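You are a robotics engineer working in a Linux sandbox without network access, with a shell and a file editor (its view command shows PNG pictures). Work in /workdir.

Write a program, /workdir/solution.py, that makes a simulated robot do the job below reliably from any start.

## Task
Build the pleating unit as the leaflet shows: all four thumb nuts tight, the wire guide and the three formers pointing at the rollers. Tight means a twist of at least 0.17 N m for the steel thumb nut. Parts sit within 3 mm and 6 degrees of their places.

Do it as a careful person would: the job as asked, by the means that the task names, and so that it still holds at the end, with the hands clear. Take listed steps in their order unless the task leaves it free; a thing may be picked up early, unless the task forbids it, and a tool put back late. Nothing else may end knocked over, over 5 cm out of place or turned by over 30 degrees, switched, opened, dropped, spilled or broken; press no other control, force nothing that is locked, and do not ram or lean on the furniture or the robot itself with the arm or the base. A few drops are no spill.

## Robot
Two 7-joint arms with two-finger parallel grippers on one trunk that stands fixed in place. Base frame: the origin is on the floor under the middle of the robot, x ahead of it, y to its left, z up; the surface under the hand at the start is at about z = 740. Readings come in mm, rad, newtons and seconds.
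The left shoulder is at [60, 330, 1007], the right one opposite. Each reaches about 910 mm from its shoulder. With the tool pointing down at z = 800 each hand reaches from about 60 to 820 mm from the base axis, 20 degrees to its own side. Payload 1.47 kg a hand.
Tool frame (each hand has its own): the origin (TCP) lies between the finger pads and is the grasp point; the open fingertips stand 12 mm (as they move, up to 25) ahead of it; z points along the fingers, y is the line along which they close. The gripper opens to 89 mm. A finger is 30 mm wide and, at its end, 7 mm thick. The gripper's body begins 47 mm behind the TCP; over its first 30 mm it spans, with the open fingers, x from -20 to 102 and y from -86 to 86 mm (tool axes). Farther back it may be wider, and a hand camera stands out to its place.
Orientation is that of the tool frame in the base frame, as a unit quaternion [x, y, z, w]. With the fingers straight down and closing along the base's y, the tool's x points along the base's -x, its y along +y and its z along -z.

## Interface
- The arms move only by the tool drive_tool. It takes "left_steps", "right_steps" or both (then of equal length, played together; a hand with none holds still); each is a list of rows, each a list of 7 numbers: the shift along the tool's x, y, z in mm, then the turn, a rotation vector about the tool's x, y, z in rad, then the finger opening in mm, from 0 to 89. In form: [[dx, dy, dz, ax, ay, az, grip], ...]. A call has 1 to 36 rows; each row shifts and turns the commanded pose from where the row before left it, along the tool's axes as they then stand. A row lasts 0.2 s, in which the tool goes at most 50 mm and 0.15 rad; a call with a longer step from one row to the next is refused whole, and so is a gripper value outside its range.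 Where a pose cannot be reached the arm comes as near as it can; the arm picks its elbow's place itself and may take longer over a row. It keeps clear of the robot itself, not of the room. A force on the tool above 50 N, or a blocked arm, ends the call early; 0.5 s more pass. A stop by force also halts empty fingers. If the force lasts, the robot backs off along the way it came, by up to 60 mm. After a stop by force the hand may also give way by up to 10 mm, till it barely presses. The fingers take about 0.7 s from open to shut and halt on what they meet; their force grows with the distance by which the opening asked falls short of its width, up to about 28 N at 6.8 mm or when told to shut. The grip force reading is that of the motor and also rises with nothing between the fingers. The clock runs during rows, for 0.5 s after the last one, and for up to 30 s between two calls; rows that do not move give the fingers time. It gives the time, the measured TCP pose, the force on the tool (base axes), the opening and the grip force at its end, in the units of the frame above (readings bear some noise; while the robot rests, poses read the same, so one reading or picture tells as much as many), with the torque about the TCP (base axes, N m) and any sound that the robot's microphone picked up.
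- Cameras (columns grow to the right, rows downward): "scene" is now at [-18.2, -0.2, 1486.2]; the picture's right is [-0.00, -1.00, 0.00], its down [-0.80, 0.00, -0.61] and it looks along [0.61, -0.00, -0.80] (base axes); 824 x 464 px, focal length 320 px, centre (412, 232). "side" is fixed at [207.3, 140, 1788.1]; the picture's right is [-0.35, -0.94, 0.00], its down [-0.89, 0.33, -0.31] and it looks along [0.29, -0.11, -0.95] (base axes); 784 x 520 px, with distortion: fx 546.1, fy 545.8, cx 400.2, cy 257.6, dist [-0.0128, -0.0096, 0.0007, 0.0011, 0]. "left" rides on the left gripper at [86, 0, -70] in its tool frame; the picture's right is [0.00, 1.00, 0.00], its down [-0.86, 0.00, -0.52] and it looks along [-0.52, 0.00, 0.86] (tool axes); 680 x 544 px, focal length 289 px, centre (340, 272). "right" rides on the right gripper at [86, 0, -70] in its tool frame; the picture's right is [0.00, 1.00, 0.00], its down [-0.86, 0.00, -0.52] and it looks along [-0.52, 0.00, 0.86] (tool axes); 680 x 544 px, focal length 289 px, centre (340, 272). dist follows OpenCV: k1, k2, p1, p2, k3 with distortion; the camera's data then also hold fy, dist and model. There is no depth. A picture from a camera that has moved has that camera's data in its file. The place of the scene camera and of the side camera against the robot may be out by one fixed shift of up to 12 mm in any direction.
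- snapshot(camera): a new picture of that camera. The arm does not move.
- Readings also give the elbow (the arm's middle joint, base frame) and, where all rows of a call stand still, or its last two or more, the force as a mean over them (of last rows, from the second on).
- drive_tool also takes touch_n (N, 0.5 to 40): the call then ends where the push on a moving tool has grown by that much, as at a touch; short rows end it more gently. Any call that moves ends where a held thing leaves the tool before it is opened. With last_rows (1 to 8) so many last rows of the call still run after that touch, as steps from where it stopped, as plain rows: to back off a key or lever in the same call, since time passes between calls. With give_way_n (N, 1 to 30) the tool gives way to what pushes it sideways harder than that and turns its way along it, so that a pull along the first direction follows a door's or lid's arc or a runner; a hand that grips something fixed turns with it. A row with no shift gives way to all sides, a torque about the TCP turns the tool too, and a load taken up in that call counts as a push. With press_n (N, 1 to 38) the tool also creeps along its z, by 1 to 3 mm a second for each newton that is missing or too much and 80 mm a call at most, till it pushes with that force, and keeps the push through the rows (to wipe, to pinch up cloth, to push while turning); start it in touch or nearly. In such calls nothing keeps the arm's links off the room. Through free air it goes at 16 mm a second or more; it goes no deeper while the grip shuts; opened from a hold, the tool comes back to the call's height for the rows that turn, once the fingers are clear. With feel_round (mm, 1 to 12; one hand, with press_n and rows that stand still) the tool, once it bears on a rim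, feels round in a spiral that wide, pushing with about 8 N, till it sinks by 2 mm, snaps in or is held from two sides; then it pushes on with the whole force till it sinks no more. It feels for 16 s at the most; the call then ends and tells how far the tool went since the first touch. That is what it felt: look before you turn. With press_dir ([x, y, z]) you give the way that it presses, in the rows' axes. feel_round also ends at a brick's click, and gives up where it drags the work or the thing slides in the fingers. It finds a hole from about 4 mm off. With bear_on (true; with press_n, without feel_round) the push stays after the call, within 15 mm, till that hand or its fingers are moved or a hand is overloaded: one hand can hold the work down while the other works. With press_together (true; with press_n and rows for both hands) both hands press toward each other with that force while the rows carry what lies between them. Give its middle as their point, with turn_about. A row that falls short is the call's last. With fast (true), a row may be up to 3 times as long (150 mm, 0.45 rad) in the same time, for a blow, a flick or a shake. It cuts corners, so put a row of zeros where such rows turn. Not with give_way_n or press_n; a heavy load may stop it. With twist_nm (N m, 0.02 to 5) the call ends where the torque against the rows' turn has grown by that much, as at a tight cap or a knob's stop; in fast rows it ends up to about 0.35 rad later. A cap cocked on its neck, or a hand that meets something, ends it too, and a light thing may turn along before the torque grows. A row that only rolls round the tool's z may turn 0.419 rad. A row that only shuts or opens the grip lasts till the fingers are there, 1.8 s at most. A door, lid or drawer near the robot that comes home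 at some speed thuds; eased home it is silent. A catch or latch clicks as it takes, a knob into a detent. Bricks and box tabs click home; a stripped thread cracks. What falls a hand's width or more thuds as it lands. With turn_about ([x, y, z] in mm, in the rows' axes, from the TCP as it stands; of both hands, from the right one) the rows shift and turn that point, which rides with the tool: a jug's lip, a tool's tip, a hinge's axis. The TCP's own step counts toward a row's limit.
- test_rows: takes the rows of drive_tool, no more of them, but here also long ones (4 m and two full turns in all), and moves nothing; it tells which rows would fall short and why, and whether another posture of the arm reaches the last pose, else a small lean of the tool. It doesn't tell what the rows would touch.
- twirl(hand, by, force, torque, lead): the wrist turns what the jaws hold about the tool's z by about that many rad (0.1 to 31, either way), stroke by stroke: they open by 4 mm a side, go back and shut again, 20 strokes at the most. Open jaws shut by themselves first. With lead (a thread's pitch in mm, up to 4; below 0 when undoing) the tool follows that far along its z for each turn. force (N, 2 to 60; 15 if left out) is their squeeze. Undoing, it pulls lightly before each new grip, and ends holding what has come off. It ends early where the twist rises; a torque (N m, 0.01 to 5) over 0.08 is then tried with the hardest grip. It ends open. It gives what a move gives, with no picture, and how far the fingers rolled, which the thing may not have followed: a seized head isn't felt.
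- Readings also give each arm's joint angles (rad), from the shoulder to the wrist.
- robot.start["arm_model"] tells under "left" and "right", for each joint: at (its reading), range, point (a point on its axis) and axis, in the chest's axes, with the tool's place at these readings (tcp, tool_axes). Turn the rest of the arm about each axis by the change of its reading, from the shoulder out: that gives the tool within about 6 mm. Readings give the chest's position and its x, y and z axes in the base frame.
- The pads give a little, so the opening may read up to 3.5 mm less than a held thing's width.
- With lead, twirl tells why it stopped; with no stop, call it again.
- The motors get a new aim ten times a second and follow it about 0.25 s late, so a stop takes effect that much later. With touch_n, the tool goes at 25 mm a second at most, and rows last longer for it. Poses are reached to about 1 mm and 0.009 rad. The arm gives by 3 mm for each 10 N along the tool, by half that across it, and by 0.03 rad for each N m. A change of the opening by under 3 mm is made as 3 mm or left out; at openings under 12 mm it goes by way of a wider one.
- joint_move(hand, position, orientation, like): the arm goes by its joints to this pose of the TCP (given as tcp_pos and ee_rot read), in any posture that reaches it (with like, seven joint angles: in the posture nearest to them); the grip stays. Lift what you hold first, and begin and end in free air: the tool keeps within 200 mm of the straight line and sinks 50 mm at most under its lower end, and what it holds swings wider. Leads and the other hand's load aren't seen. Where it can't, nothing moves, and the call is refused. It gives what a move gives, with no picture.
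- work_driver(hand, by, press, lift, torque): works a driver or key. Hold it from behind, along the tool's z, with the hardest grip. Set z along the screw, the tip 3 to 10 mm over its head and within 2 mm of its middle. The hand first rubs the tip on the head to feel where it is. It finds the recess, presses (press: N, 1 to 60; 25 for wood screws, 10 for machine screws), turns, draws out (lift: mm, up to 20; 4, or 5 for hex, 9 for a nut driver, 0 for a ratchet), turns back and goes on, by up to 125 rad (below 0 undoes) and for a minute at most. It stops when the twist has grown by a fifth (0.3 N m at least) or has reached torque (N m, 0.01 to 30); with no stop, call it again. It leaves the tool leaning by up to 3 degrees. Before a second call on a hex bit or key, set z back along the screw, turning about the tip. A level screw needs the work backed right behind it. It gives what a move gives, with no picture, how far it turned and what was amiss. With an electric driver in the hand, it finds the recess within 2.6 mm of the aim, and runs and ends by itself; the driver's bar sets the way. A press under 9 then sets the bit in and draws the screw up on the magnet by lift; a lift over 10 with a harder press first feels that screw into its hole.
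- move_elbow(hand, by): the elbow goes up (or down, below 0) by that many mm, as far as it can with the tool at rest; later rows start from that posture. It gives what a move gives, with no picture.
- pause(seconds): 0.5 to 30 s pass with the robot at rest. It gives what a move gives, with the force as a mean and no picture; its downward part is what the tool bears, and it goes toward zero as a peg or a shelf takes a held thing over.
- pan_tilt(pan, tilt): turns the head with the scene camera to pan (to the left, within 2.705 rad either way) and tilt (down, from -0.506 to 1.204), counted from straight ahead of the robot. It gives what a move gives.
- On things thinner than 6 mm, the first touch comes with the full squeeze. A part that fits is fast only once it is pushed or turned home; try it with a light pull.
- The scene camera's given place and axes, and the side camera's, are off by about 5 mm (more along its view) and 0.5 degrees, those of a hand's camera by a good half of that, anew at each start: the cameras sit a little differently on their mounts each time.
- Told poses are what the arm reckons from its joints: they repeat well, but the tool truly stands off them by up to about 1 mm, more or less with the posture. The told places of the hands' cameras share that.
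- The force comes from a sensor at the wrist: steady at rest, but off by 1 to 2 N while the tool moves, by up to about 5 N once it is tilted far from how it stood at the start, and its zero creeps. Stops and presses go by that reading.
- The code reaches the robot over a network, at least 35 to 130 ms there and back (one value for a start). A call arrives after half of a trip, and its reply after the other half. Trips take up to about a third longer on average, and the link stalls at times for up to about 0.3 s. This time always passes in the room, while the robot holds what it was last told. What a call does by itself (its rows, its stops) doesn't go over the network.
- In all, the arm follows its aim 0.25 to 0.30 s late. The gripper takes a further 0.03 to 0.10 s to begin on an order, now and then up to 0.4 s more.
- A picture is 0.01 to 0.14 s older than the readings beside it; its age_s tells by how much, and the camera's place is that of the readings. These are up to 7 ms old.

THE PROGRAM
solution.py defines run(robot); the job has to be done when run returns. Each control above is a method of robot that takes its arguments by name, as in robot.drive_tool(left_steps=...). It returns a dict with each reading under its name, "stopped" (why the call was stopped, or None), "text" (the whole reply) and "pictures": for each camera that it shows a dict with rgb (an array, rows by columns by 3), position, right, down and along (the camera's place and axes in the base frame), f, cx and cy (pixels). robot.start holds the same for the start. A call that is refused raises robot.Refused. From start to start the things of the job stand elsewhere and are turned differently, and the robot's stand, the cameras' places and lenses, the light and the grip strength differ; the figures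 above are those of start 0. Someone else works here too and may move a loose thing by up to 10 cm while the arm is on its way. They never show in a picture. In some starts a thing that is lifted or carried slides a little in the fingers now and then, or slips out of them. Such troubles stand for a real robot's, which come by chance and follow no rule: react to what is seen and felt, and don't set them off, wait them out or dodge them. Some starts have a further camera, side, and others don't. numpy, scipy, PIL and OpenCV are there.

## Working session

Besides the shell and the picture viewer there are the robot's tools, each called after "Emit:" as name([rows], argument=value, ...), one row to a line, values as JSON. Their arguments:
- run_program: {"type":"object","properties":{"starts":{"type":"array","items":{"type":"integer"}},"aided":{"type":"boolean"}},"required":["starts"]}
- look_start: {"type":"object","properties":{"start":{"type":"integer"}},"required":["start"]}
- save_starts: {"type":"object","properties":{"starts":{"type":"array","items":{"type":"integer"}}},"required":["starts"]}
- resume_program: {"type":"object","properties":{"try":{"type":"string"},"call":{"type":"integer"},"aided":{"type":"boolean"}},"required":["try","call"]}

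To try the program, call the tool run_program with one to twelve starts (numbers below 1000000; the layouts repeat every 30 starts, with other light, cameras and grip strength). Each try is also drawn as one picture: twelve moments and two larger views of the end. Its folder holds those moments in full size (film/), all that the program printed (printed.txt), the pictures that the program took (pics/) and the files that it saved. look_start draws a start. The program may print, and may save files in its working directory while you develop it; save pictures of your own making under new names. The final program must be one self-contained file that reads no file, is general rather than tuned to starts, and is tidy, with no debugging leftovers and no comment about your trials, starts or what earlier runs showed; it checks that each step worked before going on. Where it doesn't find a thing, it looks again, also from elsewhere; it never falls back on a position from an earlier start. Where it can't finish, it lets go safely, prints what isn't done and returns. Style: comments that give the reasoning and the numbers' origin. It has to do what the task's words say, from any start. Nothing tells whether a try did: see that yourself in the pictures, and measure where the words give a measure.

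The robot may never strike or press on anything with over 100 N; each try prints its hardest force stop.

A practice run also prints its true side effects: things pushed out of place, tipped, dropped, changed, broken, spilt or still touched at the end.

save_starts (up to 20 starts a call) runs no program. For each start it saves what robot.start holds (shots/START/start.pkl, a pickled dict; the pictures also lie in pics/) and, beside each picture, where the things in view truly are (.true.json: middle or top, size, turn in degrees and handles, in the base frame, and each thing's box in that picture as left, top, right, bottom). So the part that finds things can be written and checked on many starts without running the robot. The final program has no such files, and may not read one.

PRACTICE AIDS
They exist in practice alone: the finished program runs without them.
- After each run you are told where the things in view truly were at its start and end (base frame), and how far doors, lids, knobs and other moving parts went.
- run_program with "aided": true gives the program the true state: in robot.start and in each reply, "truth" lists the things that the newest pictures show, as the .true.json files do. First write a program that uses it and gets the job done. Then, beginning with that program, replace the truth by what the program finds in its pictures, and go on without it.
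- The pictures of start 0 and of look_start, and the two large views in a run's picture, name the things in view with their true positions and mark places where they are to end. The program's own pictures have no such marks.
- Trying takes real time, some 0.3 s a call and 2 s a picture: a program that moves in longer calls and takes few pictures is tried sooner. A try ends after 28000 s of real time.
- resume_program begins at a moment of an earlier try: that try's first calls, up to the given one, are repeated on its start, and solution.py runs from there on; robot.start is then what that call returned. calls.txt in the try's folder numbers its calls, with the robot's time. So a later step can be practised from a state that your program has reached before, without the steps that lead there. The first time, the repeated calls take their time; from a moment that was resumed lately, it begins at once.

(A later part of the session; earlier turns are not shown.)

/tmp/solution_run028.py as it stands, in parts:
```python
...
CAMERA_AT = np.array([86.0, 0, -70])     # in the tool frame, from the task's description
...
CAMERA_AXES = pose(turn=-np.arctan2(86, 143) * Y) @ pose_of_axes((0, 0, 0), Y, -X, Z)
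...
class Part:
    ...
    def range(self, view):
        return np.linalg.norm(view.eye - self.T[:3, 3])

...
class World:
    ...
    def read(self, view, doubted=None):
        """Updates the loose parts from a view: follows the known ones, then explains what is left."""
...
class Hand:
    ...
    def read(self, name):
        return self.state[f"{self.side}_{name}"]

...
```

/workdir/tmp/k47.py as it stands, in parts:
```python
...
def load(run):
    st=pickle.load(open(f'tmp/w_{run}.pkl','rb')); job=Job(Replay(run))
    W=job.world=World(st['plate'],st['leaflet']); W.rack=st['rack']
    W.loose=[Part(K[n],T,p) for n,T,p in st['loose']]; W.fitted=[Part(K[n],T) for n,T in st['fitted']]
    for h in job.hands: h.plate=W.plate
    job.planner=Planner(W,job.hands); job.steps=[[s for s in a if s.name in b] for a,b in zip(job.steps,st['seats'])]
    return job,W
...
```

Emit:
run_program(starts=[231,232,233,234,235,236,237,238,239,251,252,253])

```text
start 231: the program ran to its end; ended at 2074 s after 682 calls; force stops 0; side effects: none; picture: runs/028_start231/film.png
truly, at the start (base frame, mm): gold saddle middle [834.0, 395.0, 751.0], turned 136.0 degrees; gold saddle middle [429.0, 36.0, 751.0], turned 147.0 degrees; bare metal roller middle [600.0, 402.0, 764.0], turned -101.0 degrees; black saddle middle [464.0, 159.0, 756.0], turned -123.0 degrees; black saddle middle [488.0, -141.0, 756.0], turned 112.0 degrees; red rubber roller middle [667.0, 389.0, 764.0], turned -101.0 degrees; blue saddle middle [472.0, 267.0, 748.0], turned 179.0 degrees; blue saddle middle [750.0, 65.0, 748.0], turned 12.0 degrees; orange wire guide middle [681.0, -212.0, 761.0], turned 7.0 degrees; yellow pleat former middle [753.0, -112.0, 758.0], turned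 14.0 degrees; green pleat former middle [756.0, -316.0, 756.0], turned -168.0 degrees; purple pleat former middle [678.0, -144.0, 755.0], turned -102.0 degrees; steel thumb nut middle [564.0, -127.0, 747.0], turned -78.0 degrees; steel thumb nut middle [463.0, -85.0, 747.0], turned 14.0 degrees; steel thumb nut middle [468.0, -214.0, 747.0], turned 160.0 degrees; steel thumb nut middle [511.0, -368.0, 747.0], turned 94.0 degrees
truly, at the end (base frame, mm): gold saddle middle [638.0, 162.0, 765.0], turned 90.0 degrees; gold saddle middle [637.0, -62.0, 765.0], turned 90.0 degrees; bare metal roller middle [638.0, 50.0, 775.0], turned 90.0 degrees; black saddle middle [638.0, 162.0, 792.0], turned -90.0 degrees; black saddle middle [637.0, -62.0, 792.0], turned 90.0 degrees; red rubber roller middle [637.0, 51.0, 808.0], turned 90.0 degrees; blue saddle middle [638.0, 163.0, 816.0], turned -91.0 degrees; blue saddle middle [637.0, -62.0, 816.0], turned 90.0 degrees; orange wire guide middle [571.0, 116.0, 775.0], turned -90.0 degrees; yellow pleat former middle [571.0, 72.0, 772.0], turned -90.0 degrees; green pleat former middle [571.0, 28.0, 770.0], turned -90.0 degrees; purple pleat former middle [571.0, -16.0, 769.0], turned -90.0 degrees; steel thumb nut middle [663.0, -62.0, 831.0], turned -105.0 degrees; steel thumb nut middle [612.0, 162.0, 831.0], turned 47.0 degrees; steel thumb nut middle [664.0, 162.0, 831.0], turned -154.0 degrees; steel thumb nut middle [611.0, -62.0, 831.0], turned 84.0 degrees

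start 232: the program ran to its end; ended at 1778 s after 714 calls; force stops 0; side effects: none; picture: runs/028_start232/film.png
truly, at the start (base frame, mm): gold saddle middle [370.0, 26.0, 751.0], turned 98.0 degrees; gold saddle middle [783.0, -423.0, 751.0], turned -88.0 degrees; bare metal roller middle [644.0, 341.0, 764.0], turned -84.0 degrees; black saddle middle [820.0, 314.0, 756.0], turned -177.0 degrees; black saddle middle [835.0, -332.0, 756.0], turned -166.0 degrees; red rubber roller middle [711.0, 349.0, 764.0], turned -84.0 degrees; blue saddle middle [510.0, 411.0, 748.0], turned 152.0 degrees; blue saddle middle [449.0, 62.0, 748.0], turned 152.0 degrees; orange wire guide middle [756.0, -317.0, 761.0], turned -96.0 degrees; yellow pleat former middle [594.0, -208.0, 758.0], turned 65.0 degrees; green pleat former middle [587.0, -382.0, 756.0], turned -52.0 degrees; purple pleat former middle [716.0, -241.0, 755.0], turned -123.0 degrees; steel thumb nut middle [425.0, -186.0, 747.0], turned -93.0 degrees; steel thumb nut middle [552.0, -279.0, 747.0], turned -169.0 degrees; steel thumb nut middle [493.0, -235.0, 747.0], turned 34.0 degrees; steel thumb nut middle [542.0, -465.0, 747.0], turned -110.0 degrees
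truly, at the end (base frame, mm): gold saddle middle [637.0, -112.0, 765.0], turned 89.0 degrees; gold saddle middle [638.0, 113.0, 765.0], turned -90.0 degrees; bare metal roller middle [638.0, -1.0, 775.0], turned -90.0 degrees; black saddle middle [638.0, 112.0, 792.0], turned 90.0 degrees; black saddle middle [637.0, -112.0, 792.0], turned -90.0 degrees; red rubber roller middle [638.0, 1.0, 808.0], turned -90.0 degrees; blue saddle middle [638.0, 112.0, 816.0], turned 89.0 degrees; blue saddle middle [637.0, -111.0, 816.0], turned 90.0 degrees; orange wire guide middle [571.0, 67.0, 775.0], turned -90.0 degrees; yellow pleat former middle [570.0, 23.0, 772.0], turned -90.0 degrees; green pleat former middle [570.0, -21.0, 770.0], turned -90.0 degrees; purple pleat former middle [571.0, -66.0, 769.0], turned -90.0 degrees; steel thumb nut middle [611.0, 112.0, 831.0], turned -42.0 degrees; steel thumb nut middle [663.0, -112.0, 831.0], turned -177.0 degrees; steel thumb nut middle [611.0, -112.0, 831.0], turned 12.0 degrees; steel thumb nut middle [663.0, 112.0, 831.0], turned -51.0 degrees

start 233: the program ran to its end; ended at 2271 s after 762 calls; force stops 0; side effects: none; picture: runs/028_start233/film.png
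truly, at the start (base frame, mm): gold saddle middle [564.0, 576.0, 751.0], turned 62.0 degrees; gold saddle middle [494.0, -145.0, 751.0], turned 87.0 degrees; bare metal roller middle [652.0, 484.0, 764.0], turned -95.0 degrees; black saddle middle [389.0, 360.0, 756.0], turned -157.0 degrees; black saddle middle [710.0, 167.0, 756.0], turned -172.0 degrees; red rubber roller middle [719.0, 478.0, 764.0], turned -95.0 degrees; blue saddle middle [475.0, 319.0, 748.0], turned -176.0 degrees; blue saddle middle [598.0, -210.0, 748.0], turned -176.0 degrees; orange wire guide middle [833.0, -130.0, 761.0], turned -22.0 degrees; yellow pleat former middle [655.0, -33.0, 758.0], turned -68.0 degrees; green pleat former middle [634.0, -296.0, 756.0], turned -51.0 degrees; purple pleat former middle [720.0, -40.0, 755.0], turned -8.0 degrees; steel thumb nut middle [740.0, 46.0, 747.0], turned -51.0 degrees; steel thumb nut middle [498.0, -50.0, 747.0], turned -39.0 degrees; steel thumb nut middle [485.0, -1.0, 747.0], turned -8.0 degrees; steel thumb nut middle [540.0, -212.0, 747.0], turned -171.0 degrees
truly, at the end (base frame, mm): gold saddle middle [637.0, 262.0, 765.0], turned 90.0 degrees; gold saddle middle [638.0, 38.0, 765.0], turned 90.0 degrees; bare metal roller middle [638.0, 150.0, 775.0], turned 90.0 degrees; black saddle middle [638.0, 38.0, 792.0], turned -91.0 degrees; black saddle middle [638.0, 262.0, 792.0], turned -90.0 degrees; red rubber roller middle [638.0, 151.0, 808.0], turned 90.0 degrees; blue saddle middle [638.0, 262.0, 816.0], turned -91.0 degrees; blue saddle middle [638.0, 38.0, 816.0], turned 89.0 degrees; orange wire guide middle [571.0, 216.0, 775.0], turned -90.0 degrees; yellow pleat former middle [571.0, 173.0, 772.0], turned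 -90.0 degrees; green pleat former middle [571.0, 129.0, 770.0], turned -90.0 degrees; purple pleat former middle [571.0, 85.0, 769.0], turned -90.0 degrees; steel thumb nut middle [663.0, 38.0, 831.0], turned -106.0 degrees; steel thumb nut middle [612.0, 262.0, 831.0], turned -6.0 degrees; steel thumb nut middle [664.0, 262.0, 831.0], turned 28.0 degrees; steel thumb nut middle [611.0, 38.0, 831.0], turned 161.0 degrees

start 234: the program ran to its end; ended at 1585 s after 571 calls; force stops 0; side effects: none; picture: runs/028_start234/film.png
truly, at the start (base frame, mm): gold saddle middle [386.0, 205.0, 751.0], turned -22.0 degrees; gold saddle middle [433.0, -200.0, 751.0], turned -136.0 degrees; bare metal roller middle [673.0, 241.0, 764.0], turned -109.0 degrees; black saddle middle [409.0, -78.0, 756.0], turned 171.0 degrees; black saddle middle [479.0, 16.0, 756.0], turned -15.0 degrees; red rubber roller middle [737.0, 218.0, 764.0], turned -109.0 degrees; blue saddle middle [486.0, 133.0, 748.0], turned -9.0 degrees; blue saddle middle [484.0, -292.0, 748.0], turned 128.0 degrees; orange wire guide middle [712.0, -413.0, 761.0], turned -153.0 degrees; yellow pleat former middle [746.0, -180.0, 758.0], turned -109.0 degrees; green pleat former middle [533.0, -456.0, 756.0], turned 165.0 degrees; purple pleat former middle [743.0, -283.0, 755.0], turned -71.0 degrees; steel thumb nut middle [500.0, -224.0, 747.0], turned -69.0 degrees; steel thumb nut middle [650.0, -347.0, 747.0], turned 127.0 degrees; steel thumb nut middle [506.0, -370.0, 747.0], turned 147.0 degrees; steel thumb nut middle [471.0, -445.0, 747.0], turned 45.0 degrees
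truly, at the end (base frame, mm): gold saddle middle [637.0, -161.0, 765.0], turned -90.0 degrees; gold saddle middle [637.0, 63.0, 765.0], turned -90.0 degrees; bare metal roller middle [638.0, -50.0, 775.0], turned 90.0 degrees; black saddle middle [638.0, 63.0, 792.0], turned 90.0 degrees; black saddle middle [638.0, -162.0, 792.0], turned -90.0 degrees; red rubber roller middle [638.0, -49.0, 808.0], turned 90.0 degrees; blue saddle middle [638.0, 62.0, 816.0], turned -90.0 degrees; blue saddle middle [638.0, -162.0, 816.0], turned 89.0 degrees; orange wire guide middle [571.0, 16.0, 775.0], turned -90.0 degrees; yellow pleat former middle [571.0, -28.0, 772.0], turned -90.0 degrees; green pleat former middle [571.0, -71.0, 770.0], turned -90.0 degrees; purple pleat former middle [570.0, -115.0, 769.0], turned -89.0 degrees; steel thumb nut middle [612.0, 62.0, 831.0], turned -88.0 degrees; steel thumb nut middle [663.0, -162.0, 831.0], turned 117.0 degrees; steel thumb nut middle [664.0, 62.0, 831.0], turned -165.0 degrees; steel thumb nut middle [611.0, -162.0, 831.0], turned 49.0 degrees

start 235: the program ran to its end; ended at 1676 s after 674 calls; force stops 0; side effects: none; picture: runs/028_start235/film.png
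truly, at the start (base frame, mm): gold saddle middle [476.0, -35.0, 751.0], turned 62.0 degrees; gold saddle middle [460.0, -191.0, 751.0], turned -132.0 degrees; bare metal roller middle [716.0, 242.0, 764.0], turned -73.0 degrees; black saddle middle [807.0, 26.0, 756.0], turned -99.0 degrees; black saddle middle [539.0, -196.0, 756.0], turned 14.0 degrees; red rubber roller middle [781.0, 261.0, 764.0], turned -73.0 degrees; blue saddle middle [502.0, 152.0, 748.0], turned -157.0 degrees; blue saddle middle [549.0, -535.0, 748.0], turned 13.0 degrees; orange wire guide middle [679.0, -304.0, 761.0], turned -69.0 degrees; yellow pleat former middle [682.0, -237.0, 758.0], turned 86.0 degrees; green pleat former middle [758.0, -529.0, 756.0], turned 135.0 degrees; purple pleat former middle [818.0, -311.0, 755.0], turned -65.0 degrees; steel thumb nut middle [586.0, -243.0, 747.0], turned 4.0 degrees; steel thumb nut middle [586.0, -334.0, 747.0], turned -117.0 degrees; steel thumb nut middle [536.0, -312.0, 747.0], turned -126.0 degrees; steel thumb nut middle [740.0, -421.0, 747.0], turned -95.0 degrees
truly, at the end (base frame, mm): gold saddle middle [687.0, -162.0, 765.0], turned 90.0 degrees; gold saddle middle [687.0, 63.0, 765.0], turned -90.0 degrees; bare metal roller middle [688.0, -50.0, 775.0], turned -90.0 degrees; black saddle middle [687.0, 62.0, 792.0], turned -90.0 degrees; black saddle middle [688.0, -162.0, 792.0], turned -90.0 degrees; red rubber roller middle [687.0, -50.0, 808.0], turned -90.0 degrees; blue saddle middle [687.0, 62.0, 816.0], turned -90.0 degrees; blue saddle middle [688.0, -162.0, 816.0], turned 90.0 degrees; orange wire guide middle [621.0, 17.0, 775.0], turned -90.0 degrees; yellow pleat former middle [621.0, -28.0, 772.0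], turned -90.0 degrees; green pleat former middle [621.0, -71.0, 770.0], turned -90.0 degrees; purple pleat former middle [621.0, -115.0, 769.0], turned -90.0 degrees; steel thumb nut middle [662.0, -162.0, 831.0], turned -21.0 degrees; steel thumb nut middle [662.0, 62.0, 831.0], turned -84.0 degrees; steel thumb nut middle [714.0, -162.0, 831.0], turned -139.0 degrees; steel thumb nut middle [714.0, 62.0, 831.0], turned -44.0 degrees

start 236: the program ran to its end; ended at 1972 s after 724 calls; force stops 0; side effects: none; picture: runs/028_start236/film.png
truly, at the start (base frame, mm): gold saddle middle [501.0, -43.0, 751.0], turned -112.0 degrees; gold saddle middle [798.0, -98.0, 751.0], turned 6.0 degrees; bare metal roller middle [661.0, 284.0, 764.0], turned -94.0 degrees; black saddle middle [422.0, 86.0, 756.0], turned -17.0 degrees; black saddle middle [508.0, -166.0, 756.0], turned 80.0 degrees; red rubber roller middle [728.0, 280.0, 764.0], turned -94.0 degrees; blue saddle middle [539.0, 284.0, 748.0], turned 84.0 degrees; blue saddle middle [499.0, 93.0, 748.0], turned 76.0 degrees; orange wire guide middle [763.0, -397.0, 761.0], turned -102.0 degrees; yellow pleat former middle [819.0, -178.0, 758.0], turned 121.0 degrees; green pleat former middle [637.0, -363.0, 756.0], turned -13.0 degrees; purple pleat former middle [773.0, -296.0, 755.0], turned -107.0 degrees; steel thumb nut middle [685.0, -247.0, 747.0], turned -119.0 degrees; steel thumb nut middle [580.0, -316.0, 747.0], turned 115.0 degrees; steel thumb nut middle [629.0, -284.0, 747.0], turned 147.0 degrees; steel thumb nut middle [569.0, -410.0, 747.0], turned -100.0 degrees
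truly, at the end (base frame, mm): gold saddle middle [688.0, 62.0, 765.0], turned -90.0 degrees; gold saddle middle [688.0, -163.0, 765.0], turned 90.0 degrees; bare metal roller middle [688.0, -49.0, 775.0], turned 90.0 degrees; black saddle middle [689.0, -162.0, 792.0], turned -90.0 degrees; black saddle middle [689.0, 62.0, 792.0], turned 90.0 degrees; red rubber roller middle [689.0, -49.0, 808.0], turned 90.0 degrees; blue saddle middle [688.0, 62.0, 816.0], turned 90.0 degrees; blue saddle middle [689.0, -162.0, 816.0], turned -90.0 degrees; orange wire guide middle [621.0, 16.0, 775.0], turned -90.0 degrees; yellow pleat former middle [621.0, -28.0, 772.0], turned -90.0 degrees; green pleat former middle [621.0, -71.0, 770.0], turned -90.0 degrees; purple pleat former middle [621.0, -116.0, 769.0], turned -89.0 degrees; steel thumb nut middle [662.0, 62.0, 831.0], turned -71.0 degrees; steel thumb nut middle [662.0, -162.0, 831.0], turned 104.0 degrees; steel thumb nut middle [714.0, -162.0, 831.0], turned 135.0 degrees; steel thumb nut middle [714.0, 62.0, 831.0], turned -43.0 degrees

start 237: the program ran to its end; ended at 1906 s after 833 calls; force stops 0; side effects: none; picture: runs/028_start237/film.png
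truly, at the start (base frame, mm): gold saddle middle [780.0, 4.0, 751.0], turned -22.0 degrees; gold saddle middle [409.0, -220.0, 751.0], turned -55.0 degrees; bare metal roller middle [676.0, 386.0, 764.0], turned -121.0 degrees; black saddle middle [514.0, 16.0, 756.0], turned 49.0 degrees; black saddle middle [668.0, -424.0, 756.0], turned 73.0 degrees; red rubber roller middle [846.0, 402.0, 756.0], turned 88.0 degrees; blue saddle middle [501.0, 281.0, 748.0], turned -136.0 degrees; blue saddle middle [525.0, -344.0, 748.0], turned 80.0 degrees; orange wire guide middle [740.0, -308.0, 761.0], turned 11.0 degrees; yellow pleat former middle [677.0, -134.0, 758.0], turned 94.0 degrees; green pleat former middle [746.0, -370.0, 756.0], turned 92.0 degrees; purple pleat former middle [783.0, -92.0, 755.0], turned -111.0 degrees; steel thumb nut middle [564.0, -162.0, 747.0], turned -88.0 degrees; steel thumb nut middle [662.0, -217.0, 747.0], turned 19.0 degrees; steel thumb nut middle [583.0, -210.0, 747.0], turned 176.0 degrees; steel thumb nut middle [520.0, -259.0, 747.0], turned 41.0 degrees
truly, at the end (base frame, mm): gold saddle middle [688.0, 163.0, 765.0], turned -90.0 degrees; gold saddle middle [687.0, -61.0, 765.0], turned -90.0 degrees; bare metal roller middle [687.0, 50.0, 775.0], turned 90.0 degrees; black saddle middle [687.0, 162.0, 792.0], turned 90.0 degrees; black saddle middle [687.0, -62.0, 792.0], turned 90.0 degrees; red rubber roller middle [687.0, 51.0, 808.0], turned -90.0 degrees; blue saddle middle [687.0, 162.0, 816.0], turned -90.0 degrees; blue saddle middle [687.0, -62.0, 816.0], turned 89.0 degrees; orange wire guide middle [620.0, 116.0, 775.0], turned -91.0 degrees; yellow pleat former middle [620.0, 72.0, 772.0], turned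 -91.0 degrees; green pleat former middle [620.0, 28.0, 770.0], turned -90.0 degrees; purple pleat former middle [620.0, -16.0, 769.0], turned -91.0 degrees; steel thumb nut middle [661.0, 162.0, 831.0], turned -51.0 degrees; steel thumb nut middle [661.0, -62.0, 831.0], turned 0.0 degrees; steel thumb nut middle [713.0, -62.0, 831.0], turned 151.0 degrees; steel thumb nut middle [713.0, 162.0, 831.0], turned 86.0 degrees

start 238: the program ran to its end; ended at 1762 s after 648 calls; force stops 0; side effects: none; picture: runs/028_start238/film.png
truly, at the start (base frame, mm): gold saddle middle [536.0, 258.0, 751.0], turned -161.0 degrees; gold saddle middle [487.0, -299.0, 751.0], turned 23.0 degrees; bare metal roller middle [682.0, 333.0, 764.0], turned -77.0 degrees; black saddle middle [782.0, 11.0, 756.0], turned -89.0 degrees; black saddle middle [587.0, -319.0, 756.0], turned 138.0 degrees; red rubber roller middle [748.0, 348.0, 764.0], turned -77.0 degrees; blue saddle middle [545.0, 389.0, 748.0], turned 100.0 degrees; blue saddle middle [505.0, 83.0, 748.0], turned 129.0 degrees; orange wire guide middle [781.0, -253.0, 761.0], turned 76.0 degrees; yellow pleat former middle [757.0, -123.0, 758.0], turned -76.0 degrees; green pleat former middle [726.0, -369.0, 756.0], turned -41.0 degrees; purple pleat former middle [776.0, -178.0, 755.0], turned -93.0 degrees; steel thumb nut middle [560.0, -153.0, 747.0], turned -78.0 degrees; steel thumb nut middle [671.0, -150.0, 747.0], turned -103.0 degrees; steel thumb nut middle [608.0, -141.0, 747.0], turned 131.0 degrees; steel thumb nut middle [702.0, -279.0, 747.0], turned -110.0 degrees
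truly, at the end (base frame, mm): gold saddle middle [688.0, 163.0, 765.0], turned -90.0 degrees; gold saddle middle [688.0, -62.0, 765.0], turned 90.0 degrees; bare metal roller middle [688.0, 50.0, 775.0], turned -90.0 degrees; black saddle middle [688.0, 162.0, 792.0], turned -90.0 degrees; black saddle middle [688.0, -61.0, 792.0], turned 90.0 degrees; red rubber roller middle [687.0, 51.0, 808.0], turned -90.0 degrees; blue saddle middle [687.0, 163.0, 816.0], turned 90.0 degrees; blue saddle middle [688.0, -62.0, 816.0], turned 91.0 degrees; orange wire guide middle [620.0, 116.0, 775.0], turned -90.0 degrees; yellow pleat former middle [621.0, 72.0, 772.0], turned -90.0 degrees; green pleat former middle [621.0, 28.0, 770.0], turned -90.0 degrees; purple pleat former middle [620.0, -16.0, 769.0], turned -90.0 degrees; steel thumb nut middle [661.0, 162.0, 831.0], turned -41.0 degrees; steel thumb nut middle [662.0, -62.0, 831.0], turned -126.0 degrees; steel thumb nut middle [714.0, -62.0, 831.0], turned 107.0 degrees; steel thumb nut middle [713.0, 162.0, 831.0], turned -56.0 degrees

start 239: the program ran to its end; ended at 1733 s after 588 calls; force stops 0; side effects: none; picture: runs/028_start239/film.png
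truly, at the start (base frame, mm): gold saddle middle [381.0, 42.0, 751.0], turned 146.0 degrees; gold saddle middle [416.0, -225.0, 751.0], turned 44.0 degrees; bare metal roller middle [539.0, 277.0, 764.0], turned -78.0 degrees; black saddle middle [462.0, -73.0, 756.0], turned -130.0 degrees; black saddle middle [541.0, -276.0, 756.0], turned -30.0 degrees; red rubber roller middle [605.0, 292.0, 764.0], turned -78.0 degrees; blue saddle middle [745.0, 335.0, 748.0], turned 29.0 degrees; blue saddle middle [383.0, -324.0, 748.0], turned 90.0 degrees; orange wire guide middle [772.0, -298.0, 761.0], turned -94.0 degrees; yellow pleat former middle [734.0, -191.0, 758.0], turned 140.0 degrees; green pleat former middle [609.0, -356.0, 756.0], turned 121.0 degrees; purple pleat former middle [613.0, -247.0, 755.0], turned 157.0 degrees; steel thumb nut middle [483.0, -182.0, 747.0], turned 112.0 degrees; steel thumb nut middle [659.0, -168.0, 747.0], turned -78.0 degrees; steel thumb nut middle [483.0, -308.0, 747.0], turned 118.0 degrees; steel thumb nut middle [525.0, -408.0, 747.0], turned 166.0 degrees
truly, at the end (base frame, mm): gold saddle middle [638.0, -111.0, 765.0], turned 90.0 degrees; gold saddle middle [638.0, 112.0, 765.0], turned 90.0 degrees; bare metal roller middle [638.0, 1.0, 775.0], turned -90.0 degrees; black saddle middle [638.0, 112.0, 792.0], turned -90.0 degrees; black saddle middle [638.0, -112.0, 792.0], turned -90.0 degrees; red rubber roller middle [638.0, 1.0, 808.0], turned -90.0 degrees; blue saddle middle [638.0, 112.0, 816.0], turned 90.0 degrees; blue saddle middle [638.0, -111.0, 816.0], turned 90.0 degrees; orange wire guide middle [571.0, 67.0, 775.0], turned -90.0 degrees; yellow pleat former middle [571.0, 23.0, 772.0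], turned -90.0 degrees; green pleat former middle [571.0, -21.0, 770.0], turned -90.0 degrees; purple pleat former middle [571.0, -66.0, 769.0], turned -90.0 degrees; steel thumb nut middle [612.0, 112.0, 831.0], turned 138.0 degrees; steel thumb nut middle [664.0, 112.0, 831.0], turned 31.0 degrees; steel thumb nut middle [612.0, -112.0, 831.0], turned 103.0 degrees; steel thumb nut middle [664.0, -112.0, 831.0], turned 171.0 degrees

start 251: the program ran to its end; ended at 1712 s after 682 calls; force stops 0; side effects: none; picture: runs/028_start251/film.png
truly, at the start (base frame, mm): gold saddle middle [752.0, 227.0, 751.0], turned -101.0 degrees; gold saddle middle [876.0, -187.0, 751.0], turned 142.0 degrees; bare metal roller middle [649.0, 425.0, 764.0], turned -97.0 degrees; black saddle middle [566.0, 447.0, 756.0], turned 95.0 degrees; black saddle middle [516.0, -99.0, 756.0], turned -77.0 degrees; red rubber roller middle [716.0, 417.0, 764.0], turned -97.0 degrees; blue saddle middle [443.0, 315.0, 748.0], turned -48.0 degrees; blue saddle middle [452.0, -7.0, 748.0], turned 170.0 degrees; orange wire guide middle [664.0, -190.0, 761.0], turned 97.0 degrees; yellow pleat former middle [741.0, 20.0, 758.0], turned -105.0 degrees; green pleat former middle [542.0, -307.0, 756.0], turned 45.0 degrees; purple pleat former middle [723.0, -109.0, 755.0], turned 55.0 degrees; steel thumb nut middle [593.0, -78.0, 747.0], turned -92.0 degrees; steel thumb nut middle [639.0, -111.0, 747.0], turned 118.0 degrees; steel thumb nut middle [471.0, -167.0, 747.0], turned 83.0 degrees; steel thumb nut middle [537.0, -230.0, 747.0], turned 43.0 degrees
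truly, at the end (base frame, mm): gold saddle middle [638.0, 212.0, 765.0], turned -90.0 degrees; gold saddle middle [638.0, -12.0, 765.0], turned -90.0 degrees; bare metal roller middle [638.0, 101.0, 775.0], turned 90.0 degrees; black saddle middle [638.0, 212.0, 792.0], turned 90.0 degrees; black saddle middle [638.0, -12.0, 792.0], turned -90.0 degrees; red rubber roller middle [638.0, 101.0, 808.0], turned 90.0 degrees; blue saddle middle [638.0, 212.0, 816.0], turned -90.0 degrees; blue saddle middle [638.0, -12.0, 816.0], turned 90.0 degrees; orange wire guide middle [571.0, 166.0, 775.0], turned -90.0 degrees; yellow pleat former middle [571.0, 122.0, 772.0], turned -90.0 degrees; green pleat former middle [571.0, 78.0, 770.0], turned -90.0 degrees; purple pleat former middle [571.0, 34.0, 769.0], turned -90.0 degrees; steel thumb nut middle [664.0, 212.0, 831.0], turned -47.0 degrees; steel thumb nut middle [664.0, -12.0, 831.0], turned 82.0 degrees; steel thumb nut middle [612.0, 212.0, 831.0], turned 123.0 degrees; steel thumb nut middle [612.0, -12.0, 831.0], turned 25.0 degrees

start 252: the program ran to its end; ended at 1678 s after 711 calls; force stops 0; side effects: none; picture: runs/028_start252/film.png
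truly, at the start (base frame, mm): gold saddle middle [468.0, 171.0, 751.0], turned 135.0 degrees; gold saddle middle [398.0, -11.0, 751.0], turned 6.0 degrees; bare metal roller middle [637.0, 377.0, 764.0], turned -86.0 degrees; black saddle middle [462.0, 272.0, 756.0], turned 157.0 degrees; black saddle middle [449.0, -169.0, 756.0], turned 100.0 degrees; red rubber roller middle [705.0, 382.0, 764.0], turned -86.0 degrees; blue saddle middle [880.0, 283.0, 748.0], turned 79.0 degrees; blue saddle middle [530.0, -347.0, 748.0], turned 82.0 degrees; orange wire guide middle [598.0, -220.0, 761.0], turned -109.0 degrees; yellow pleat former middle [747.0, -8.0, 758.0], turned -31.0 degrees; green pleat former middle [738.0, -350.0, 756.0], turned 61.0 degrees; purple pleat former middle [728.0, -114.0, 755.0], turned -120.0 degrees; steel thumb nut middle [666.0, -145.0, 747.0], turned 175.0 degrees; steel thumb nut middle [680.0, -207.0, 747.0], turned 173.0 degrees; steel thumb nut middle [496.0, -262.0, 747.0], turned -107.0 degrees; steel thumb nut middle [647.0, -377.0, 747.0], turned 70.0 degrees
truly, at the end (base frame, mm): gold saddle middle [638.0, -61.0, 765.0], turned 90.0 degrees; gold saddle middle [637.0, 162.0, 765.0], turned 90.0 degrees; bare metal roller middle [638.0, 50.0, 775.0], turned 90.0 degrees; black saddle middle [637.0, 162.0, 792.0], turned 90.0 degrees; black saddle middle [638.0, -62.0, 792.0], turned 90.0 degrees; red rubber roller middle [637.0, 50.0, 808.0], turned 90.0 degrees; blue saddle middle [638.0, 163.0, 816.0], turned 90.0 degrees; blue saddle middle [637.0, -62.0, 816.0], turned 90.0 degrees; orange wire guide middle [571.0, 117.0, 775.0], turned -90.0 degrees; yellow pleat former middle [570.0, 73.0, 772.0], turned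 -90.0 degrees; green pleat former middle [571.0, 28.0, 770.0], turned -90.0 degrees; purple pleat former middle [571.0, -16.0, 769.0], turned -90.0 degrees; steel thumb nut middle [611.0, 162.0, 831.0], turned -133.0 degrees; steel thumb nut middle [664.0, -62.0, 831.0], turned 149.0 degrees; steel thumb nut middle [663.0, 162.0, 831.0], turned -55.0 degrees; steel thumb nut middle [612.0, -62.0, 831.0], turned 64.0 degrees

start 253: the program ran to its end; ended at 1865 s after 662 calls; force stops 0; side effects: none; picture: runs/028_start253/film.png
truly, at the start (base frame, mm): gold saddle middle [474.0, -45.0, 751.0], turned 81.0 degrees; gold saddle middle [379.0, -214.0, 751.0], turned 16.0 degrees; bare metal roller middle [698.0, 481.0, 764.0], turned -93.0 degrees; black saddle middle [410.0, 492.0, 756.0], turned -124.0 degrees; black saddle middle [493.0, -177.0, 756.0], turned -11.0 degrees; red rubber roller middle [766.0, 477.0, 764.0], turned -93.0 degrees; blue saddle middle [593.0, 419.0, 748.0], turned -111.0 degrees; blue saddle middle [780.0, -109.0, 748.0], turned -17.0 degrees; orange wire guide middle [704.0, -212.0, 761.0], turned -112.0 degrees; yellow pleat former middle [739.0, 109.0, 758.0], turned 129.0 degrees; green pleat former middle [753.0, -277.0, 756.0], turned -90.0 degrees; purple pleat former middle [753.0, -14.0, 755.0], turned 35.0 degrees; steel thumb nut middle [577.0, -24.0, 747.0], turned -95.0 degrees; steel thumb nut middle [552.0, -102.0, 747.0], turned 9.0 degrees; steel thumb nut middle [632.0, -180.0, 747.0], turned -123.0 degrees; steel thumb nut middle [566.0, -229.0, 747.0], turned 142.0 degrees
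truly, at the end (base frame, mm): gold saddle middle [638.0, 262.0, 765.0], turned 90.0 degrees; gold saddle middle [637.0, 38.0, 765.0], turned -90.0 degrees; bare metal roller middle [638.0, 151.0, 775.0], turned 90.0 degrees; black saddle middle [638.0, 38.0, 792.0], turned -90.0 degrees; black saddle middle [638.0, 262.0, 792.0], turned 90.0 degrees; red rubber roller middle [637.0, 151.0, 808.0], turned 90.0 degrees; blue saddle middle [638.0, 262.0, 816.0], turned -90.0 degrees; blue saddle middle [637.0, 38.0, 816.0], turned -91.0 degrees; orange wire guide middle [571.0, 216.0, 775.0], turned -90.0 degrees; yellow pleat former middle [570.0, 173.0, 772.0], turned -90.0 degrees; green pleat former middle [571.0, 128.0, 770.0], turned -90.0 degrees; purple pleat former middle [571.0, 84.0, 769.0], turned -90.0 degrees; steel thumb nut middle [612.0, 38.0, 831.0], turned -113.0 degrees; steel thumb nut middle [612.0, 262.0, 831.0], turned 42.0 degrees; steel thumb nut middle [664.0, 262.0, 831.0], turned -70.0 degrees; steel thumb nut middle [664.0, 38.0, 831.0], turned 168.0 degrees
```

```bash
cd /workdir && md5sum solution.py /tmp/solution_run028.py && for d in runs/028_start*; do echo "== $d: $(wc -c < $d/printed.txt) bytes: $(head -c 400 $d/printed.txt)"; done; ls runs/028_start231 runs/028_start231/film; head -20 runs/028_start231/calls.txt; for d in runs/028_start*; do echo "$d twirl $(grep -c twirl $d/calls.txt) snap $(grep -c snapshot $d/calls.txt) joint $(grep -c joint_move $d/calls.txt)"; done
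```

```text
b4b543411b4cc0496f289fc93fd778e0  solution.py
b4b543411b4cc0496f289fc93fd778e0  /tmp/solution_run028.py
== runs/028_start231: 0 bytes: 
== runs/028_start232: 0 bytes: 
== runs/028_start233: 0 bytes: 
== runs/028_start234: 0 bytes: 
== runs/028_start235: 0 bytes: 
== runs/028_start236: 0 bytes: 
== runs/028_start237: 0 bytes: 
== runs/028_start238: 0 bytes: 
== runs/028_start239: 0 bytes: 
== runs/028_start251: 0 bytes: 
== runs/028_start252: 0 bytes: 
== runs/028_start253: 0 bytes: 
runs/028_start231:
calls.txt
film
film.png
pics
printed.txt
solution.py

runs/028_start231/film:
00_0s.png
01_41s.png
02_89s.png
03_147s.png
04_209s.png
05_293s.png
06_456s.png
07_833s.png
08_1153s.png
09_1484s.png
10_1805s.png
11_2074s.png
1 1.9 s joint_move
2 4.7 s joint_move
3 4.8 s test_rows
4 8.3 s drive_tool
5 8.4 s snapshot
6 8.6 s test_rows
7 11.0 s drive_tool
8 11.1 s snapshot
9 13.5 s joint_move
10 13.6 s test_rows
11 17.2 s drive_tool
12 17.2 s snapshot
13 17.4 s test_rows
14 19.8 s drive_tool
15 19.9 s snapshot
16 20.4 s test_rows
17 23.2 s drive_tool
18 23.3 s snapshot
19 23.4 s test_rows
20 26.8 s drive_tool
runs/028_start231 twirl 22 snap 97 joint 4
runs/028_start232 twirl 15 snap 106 joint 5
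runs/028_start233 twirl 20 snap 111 joint 4
runs/028_start234 twirl 15 snap 83 joint 5
runs/028_start235 twirl 15 snap 105 joint 5
runs/028_start236 twirl 18 snap 103 joint 4
runs/028_start237 twirl 15 snap 127 joint 5
runs/028_start238 twirl 17 snap 89 joint 5
runs/028_start239 twirl 17 snap 85 joint 4
runs/028_start251 twirl 16 snap 98 joint 7
runs/028_start252 twirl 15 snap 106 joint 6
runs/028_start253 twirl 18 snap 93 joint 6
```

View /workdir/runs/028_start237/film.png

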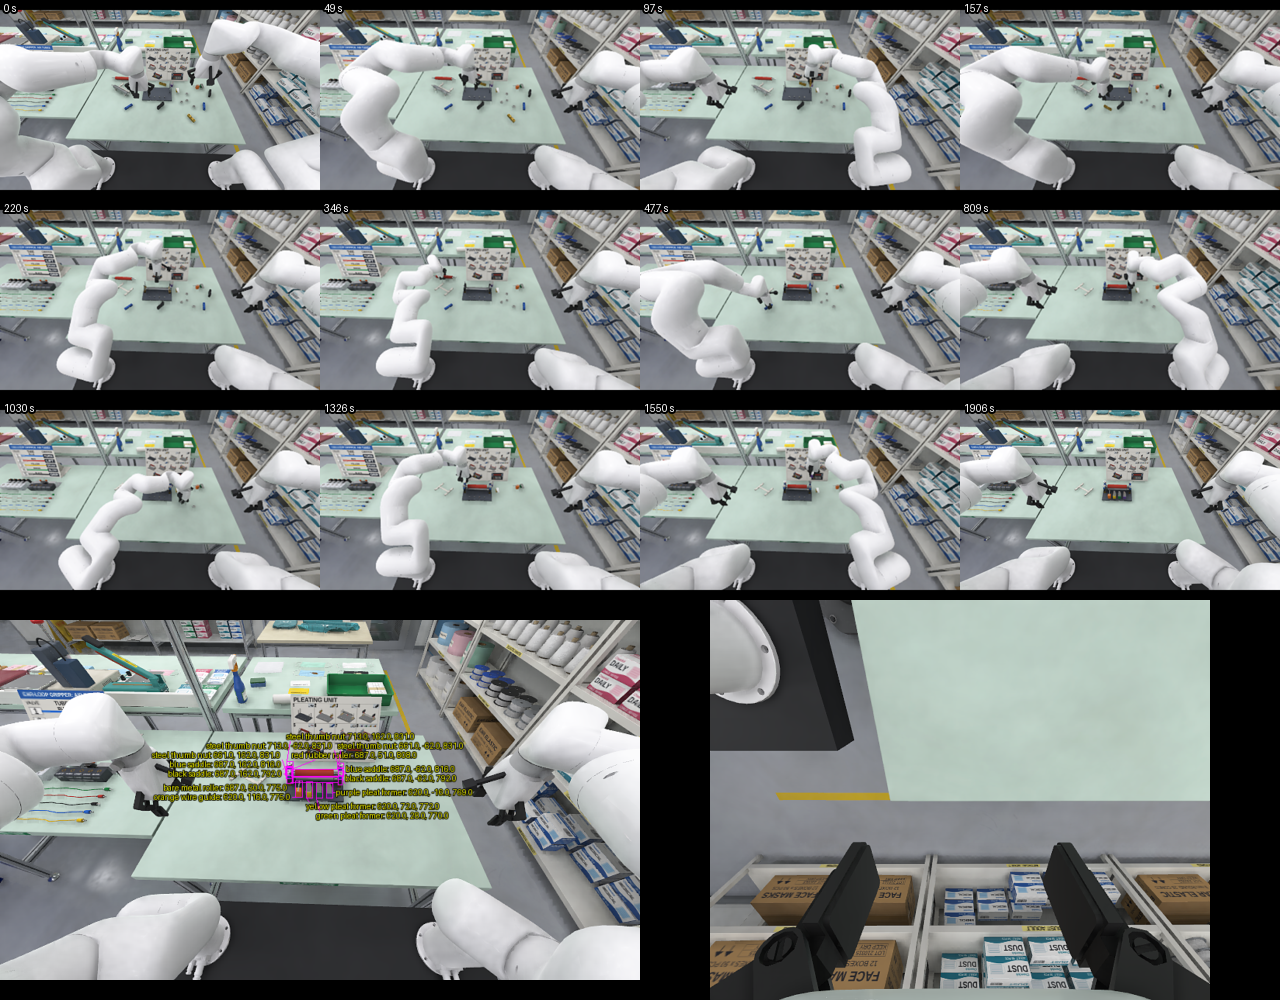

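```bash
cd /workdir && ls runs/028_start237/pics | head -8; ls runs/028_start237/pics | wc -l; f=$(ls runs/028_start237/pics/*.json | sed -n 12p); echo $f; head -c 900 $f; echo; cat tmp/k52.py | head -50
```

```text
000_left.json
000_left.png
000_right.json
000_right.png
000_scene.json
000_scene.png
000_side.json
000_side.png
262
runs/028_start237/pics/032_right.json
{"position": [592.1, -41.1, 999.2], "right": [-1.0, 0.0016, 0.0042], "down": [0.0034, 0.8575, 0.5144], "along": [-0.0028, 0.5144, -0.8575], "f": 288.6, "cx": 340.0, "cy": 272.0, "age_s": 0.03}
exec(open('dev/lib.py').read())
dbg=dbg_fit=lambda *a,**k:None
def pic(f):
    d=json.load(open(f[:-3]+'json')); d['rgb']=cv2.imread(f)[:,:,::-1].copy()
    R=np.column_stack([d[k] for k in('right','down','along')])@CAMERA_AXES[:3,:3].T
    return d,np.array(d['position'])-R@CAMERA_AT
run=sys.argv[1]; px,py=float(sys.argv[2]),float(sys.argv[3])
fs=sorted(glob.glob(f'runs/{run}/pics/*.png'),key=lambda x:int(os.path.basename(x).split('_')[0])); fs=[f for f in fs if '/000_' not in f]
snaps=[l.split() for l in open(f'runs/{run}/calls.txt') if 'snapshot' in l]
for f,s in zip(fs,snaps):
    d,tcp=pic(f); v=View(d,tcp,89)
    best=max((v.fit(PLATE,pose((px+x,py+y,TABLE)),(8,8,0,0,0,.04),spans=(14,8,5,3,2,1.5)) for x in(-5,5) for y in(-5,5)),key=lambda r:r[1])
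    if best[1]>.6: print(os.path.basename(f)[:-4],s[0],s[1],tcp.round(),best[0][:2,3].round(1),round(np.degrees(rotvec(best[0])[2]),2),round(best[1],2))
```

```bash
cd /workdir && cat > tmp/k60.py <<'E'
exec(open('dev/lib.py').read())
plates={231:(602,50),232:(602,0),233:(602,150),234:(602,-50),235:(652,-50),236:(652,-50),237:(652,50),238:(652,50),239:(602,0),251:(602,100),252:(602,50),253:(602,150)}
for s,(px,py) in plates.items():
    run=f'028_start{s}'
    fs=sorted(glob.glob(f'runs/{run}/pics/*.png'),key=lambda x:int(os.path.basename(x).split('_')[0])); fs=[f for f in fs if '/000_' not in f]
    snaps=[l.split() for l in open(f'runs/{run}/calls.txt') if 'snapshot' in l]
    T=[]
    for f in fs:
        d=json.load(open(f[:-3]+'json'))
        R=np.column_stack([d[k] for k in('right','down','along')])@CAMERA_AXES[:3,:3].T
        T.append(np.array(d['position'])-R@CAMERA_AT)
    ev=[i for i,t in enumerate(T) if i>11 and abs(t[2]-1010)<6 and abs(t[1]-py)<12 and abs(t[0]-px)<12]
    print(s,len(fs),len(snaps),'plate checks:',len(ev))
    for i in ev:
        print('   ',' | '.join(f"{os.path.basename(fs[j])[:-4]} t={snaps[j][1]} {T[j].round().astype(int).tolist()}" for j in range(i-4,i+1)))
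E
python tmp/k60.py
```

```text
231 97 97 plate checks: 1
    588_right t=1831.0 [580, -66, 1009] | 591_right t=1834.3 [746, -243, 899] | 597_right t=1841.0 [746, -244, 777] | 601_right t=1845.2 [746, -244, 904] | 604_right t=1849.7 [602, 50, 1008]
232 106 106 plate checks: 2
    324_right t=603.7 [611, -113, 909] | 327_right t=607.8 [542, -466, 899] | 333_right t=614.6 [543, -466, 767] | 337_right t=618.2 [542, -466, 899] | 340_right t=623.5 [603, -1, 1009]
    632_right t=1550.1 [611, -217, 900] | 638_right t=1557.2 [610, -217, 780] | 647_right t=1571.6 [551, 21, 910] | 650_right t=1573.4 [551, 21, 910] | 653_right t=1579.1 [602, -1, 1010]
233 111 111 plate checks: 0
234 83 83 plate checks: 0
235 105 105 plate checks: 1
    079_left t=104.9 [687, 61, 910] | 085_right t=115.7 [475, -35, 898] | 092_right t=122.5 [475, -35, 772] | 096_right t=126.3 [475, -35, 900] | 100_right t=133.4 [651, -50, 1009]
236 103 103 plate checks: 2
    270_left t=389.6 [688, 64, 910] | 276_right t=399.8 [500, 95, 901] | 282_right t=407.0 [501, 93, 768] | 286_right t=411.0 [500, 93, 899] | 290_right t=416.9 [653, -49, 1010]
    438_right t=913.2 [716, -161, 909] | 443_right t=924.6 [571, -410, 899] | 449_right t=932.2 [571, -410, 767] | 454_right t=936.2 [571, -409, 899] | 457_right t=941.8 [653, -49, 1009]
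237 127 127 plate checks: 3
    218_right t=289.7 [688, -63, 909] | 224_left t=303.3 [796, 403, 901] | 231_left t=311.3 [838, 404, 775] | 235_left t=315.7 [799, 405, 901] | 240_left t=327.3 [653, 50, 1010]
    264_left t=365.2 [417, 47, 901] | 267_left t=369.2 [417, 47, 901] | 273_left t=380.2 [416, 47, 771] | 278_left t=383.9 [417, 46, 903] | 281_left t=390.2 [652, 51, 1011]
    332_right t=464.4 [689, -62, 910] | 337_left t=471.7 [501, 279, 901] | 344_left t=478.3 [501, 280, 769] | 348_left t=482.4 [501, 280, 906] | 351_left t=486.1 [653, 51, 1011]
238 89 89 plate checks: 0
239 85 85 plate checks: 0
251 98 98 plate checks: 1
    108_right t=144.5 [366, -137, 896] | 114_left t=152.5 [365, -25, 901] | 121_left t=159.5 [367, -25, 774] | 125_left t=163.3 [365, -24, 905] | 129_left t=167.1 [603, 100, 1010]
252 106 106 plate checks: 3
    142_left t=199.2 [637, 49, 911] | 148_right t=209.0 [449, -168, 899] | 155_right t=216.3 [448, -168, 778] | 159_right t=220.4 [449, -168, 899] | 162_right t=225.1 [601, 51, 1009]
    273_right t=383.4 [637, -62, 909] | 279_left t=397.2 [784, 302, 900] | 286_left t=404.3 [857, 287, 773] | 290_left t=408.6 [790, 300, 901] | 293_left t=414.6 [601, 50, 1011]
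    354_left t=509.2 [438, 93, 901] | 357_left t=511.6 [422, 28, 901] | 363_left t=519.2 [422, 28, 768] | 369_left t=525.5 [596, 137, 902] | 373_left t=530.8 [601, 50, 1011]
253 93 93 plate checks: 1
    168_left t=238.5 [637, 263, 911] | 171_left t=242.2 [408, 493, 900] | 178_left t=249.7 [408, 492, 779] | 184_left t=256.7 [545, 222, 903] | 187_left t=262.8 [602, 151, 1011]
```

```bash
cd /workdir && cat > tmp/k61.py <<'E'
import cv2,numpy as np
ev=[(231,'597_right','601_right'),(232,'333_right','337_right'),(232,'638_right','650_right'),(235,'092_right','096_right'),(236,'282_right','286_right'),(236,'449_right','454_right'),(237,'231_left','235_left'),
(237,'273_left','278_left'),(237,'344_left','348_left'),(251,'121_left','125_left'),(252,'155_right','159_right'),(252,'286_left','290_left'),(252,'363_left','369_left'),(253,'178_left','184_left')]
tiles=[]
for s,a,b in ev:
    pair=[]
    for n in (a,b):
        im=cv2.resize(cv2.imread(f'runs/028_start{s}/pics/{n}.png')[:470],(340,235),interpolation=cv2.INTER_AREA)
        cv2.putText(im,f'{s} {n}',(4,14),0,.5,(0,0,255),1,cv2.LINE_AA); pair.append(im)
    tiles.append(np.hstack(pair))
cv2.imwrite('tmp/slips028.png',np.vstack([np.hstack(tiles[i:i+2]) for i in range(0,14,2)]))
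E
python tmp/k61.py
```

```text
(no output)
```

View /workdir/tmp/slips028.png

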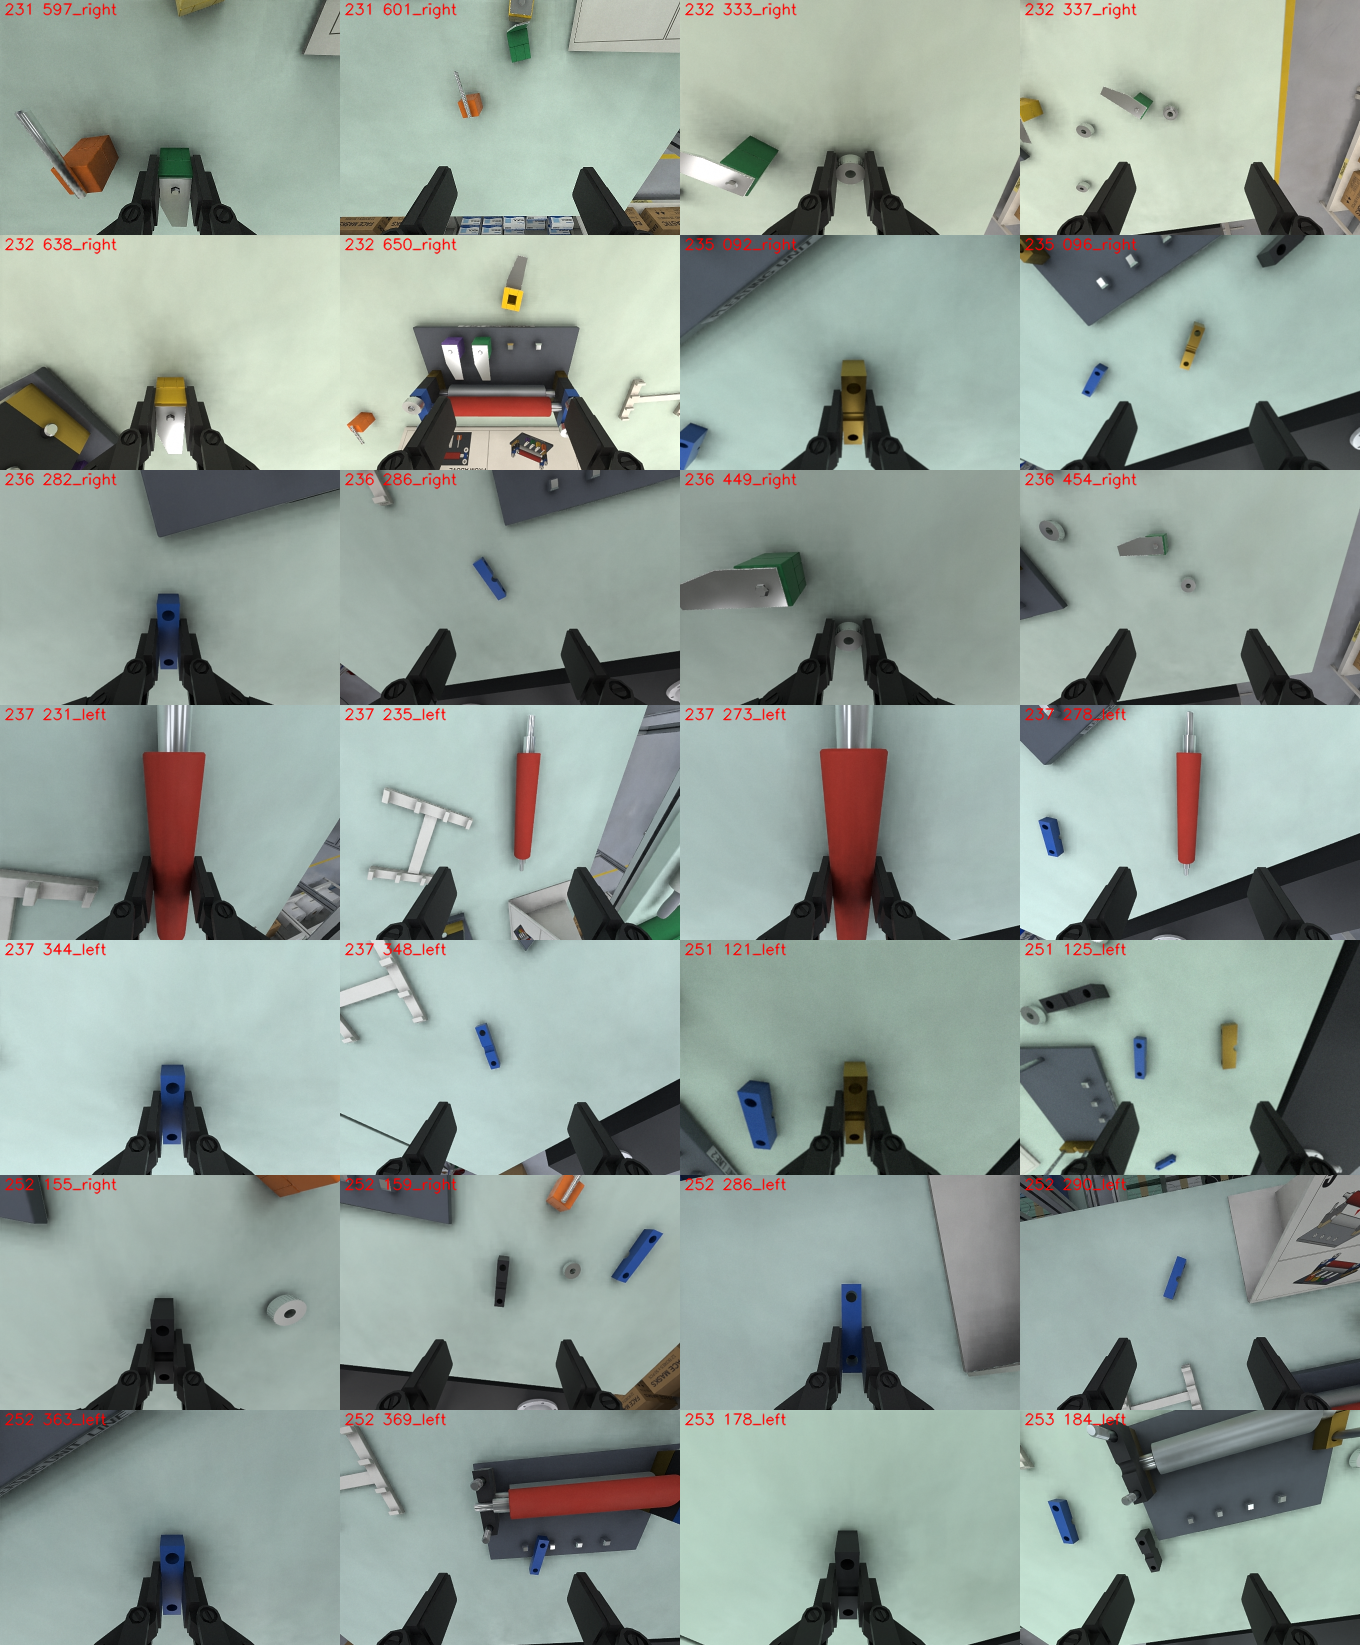

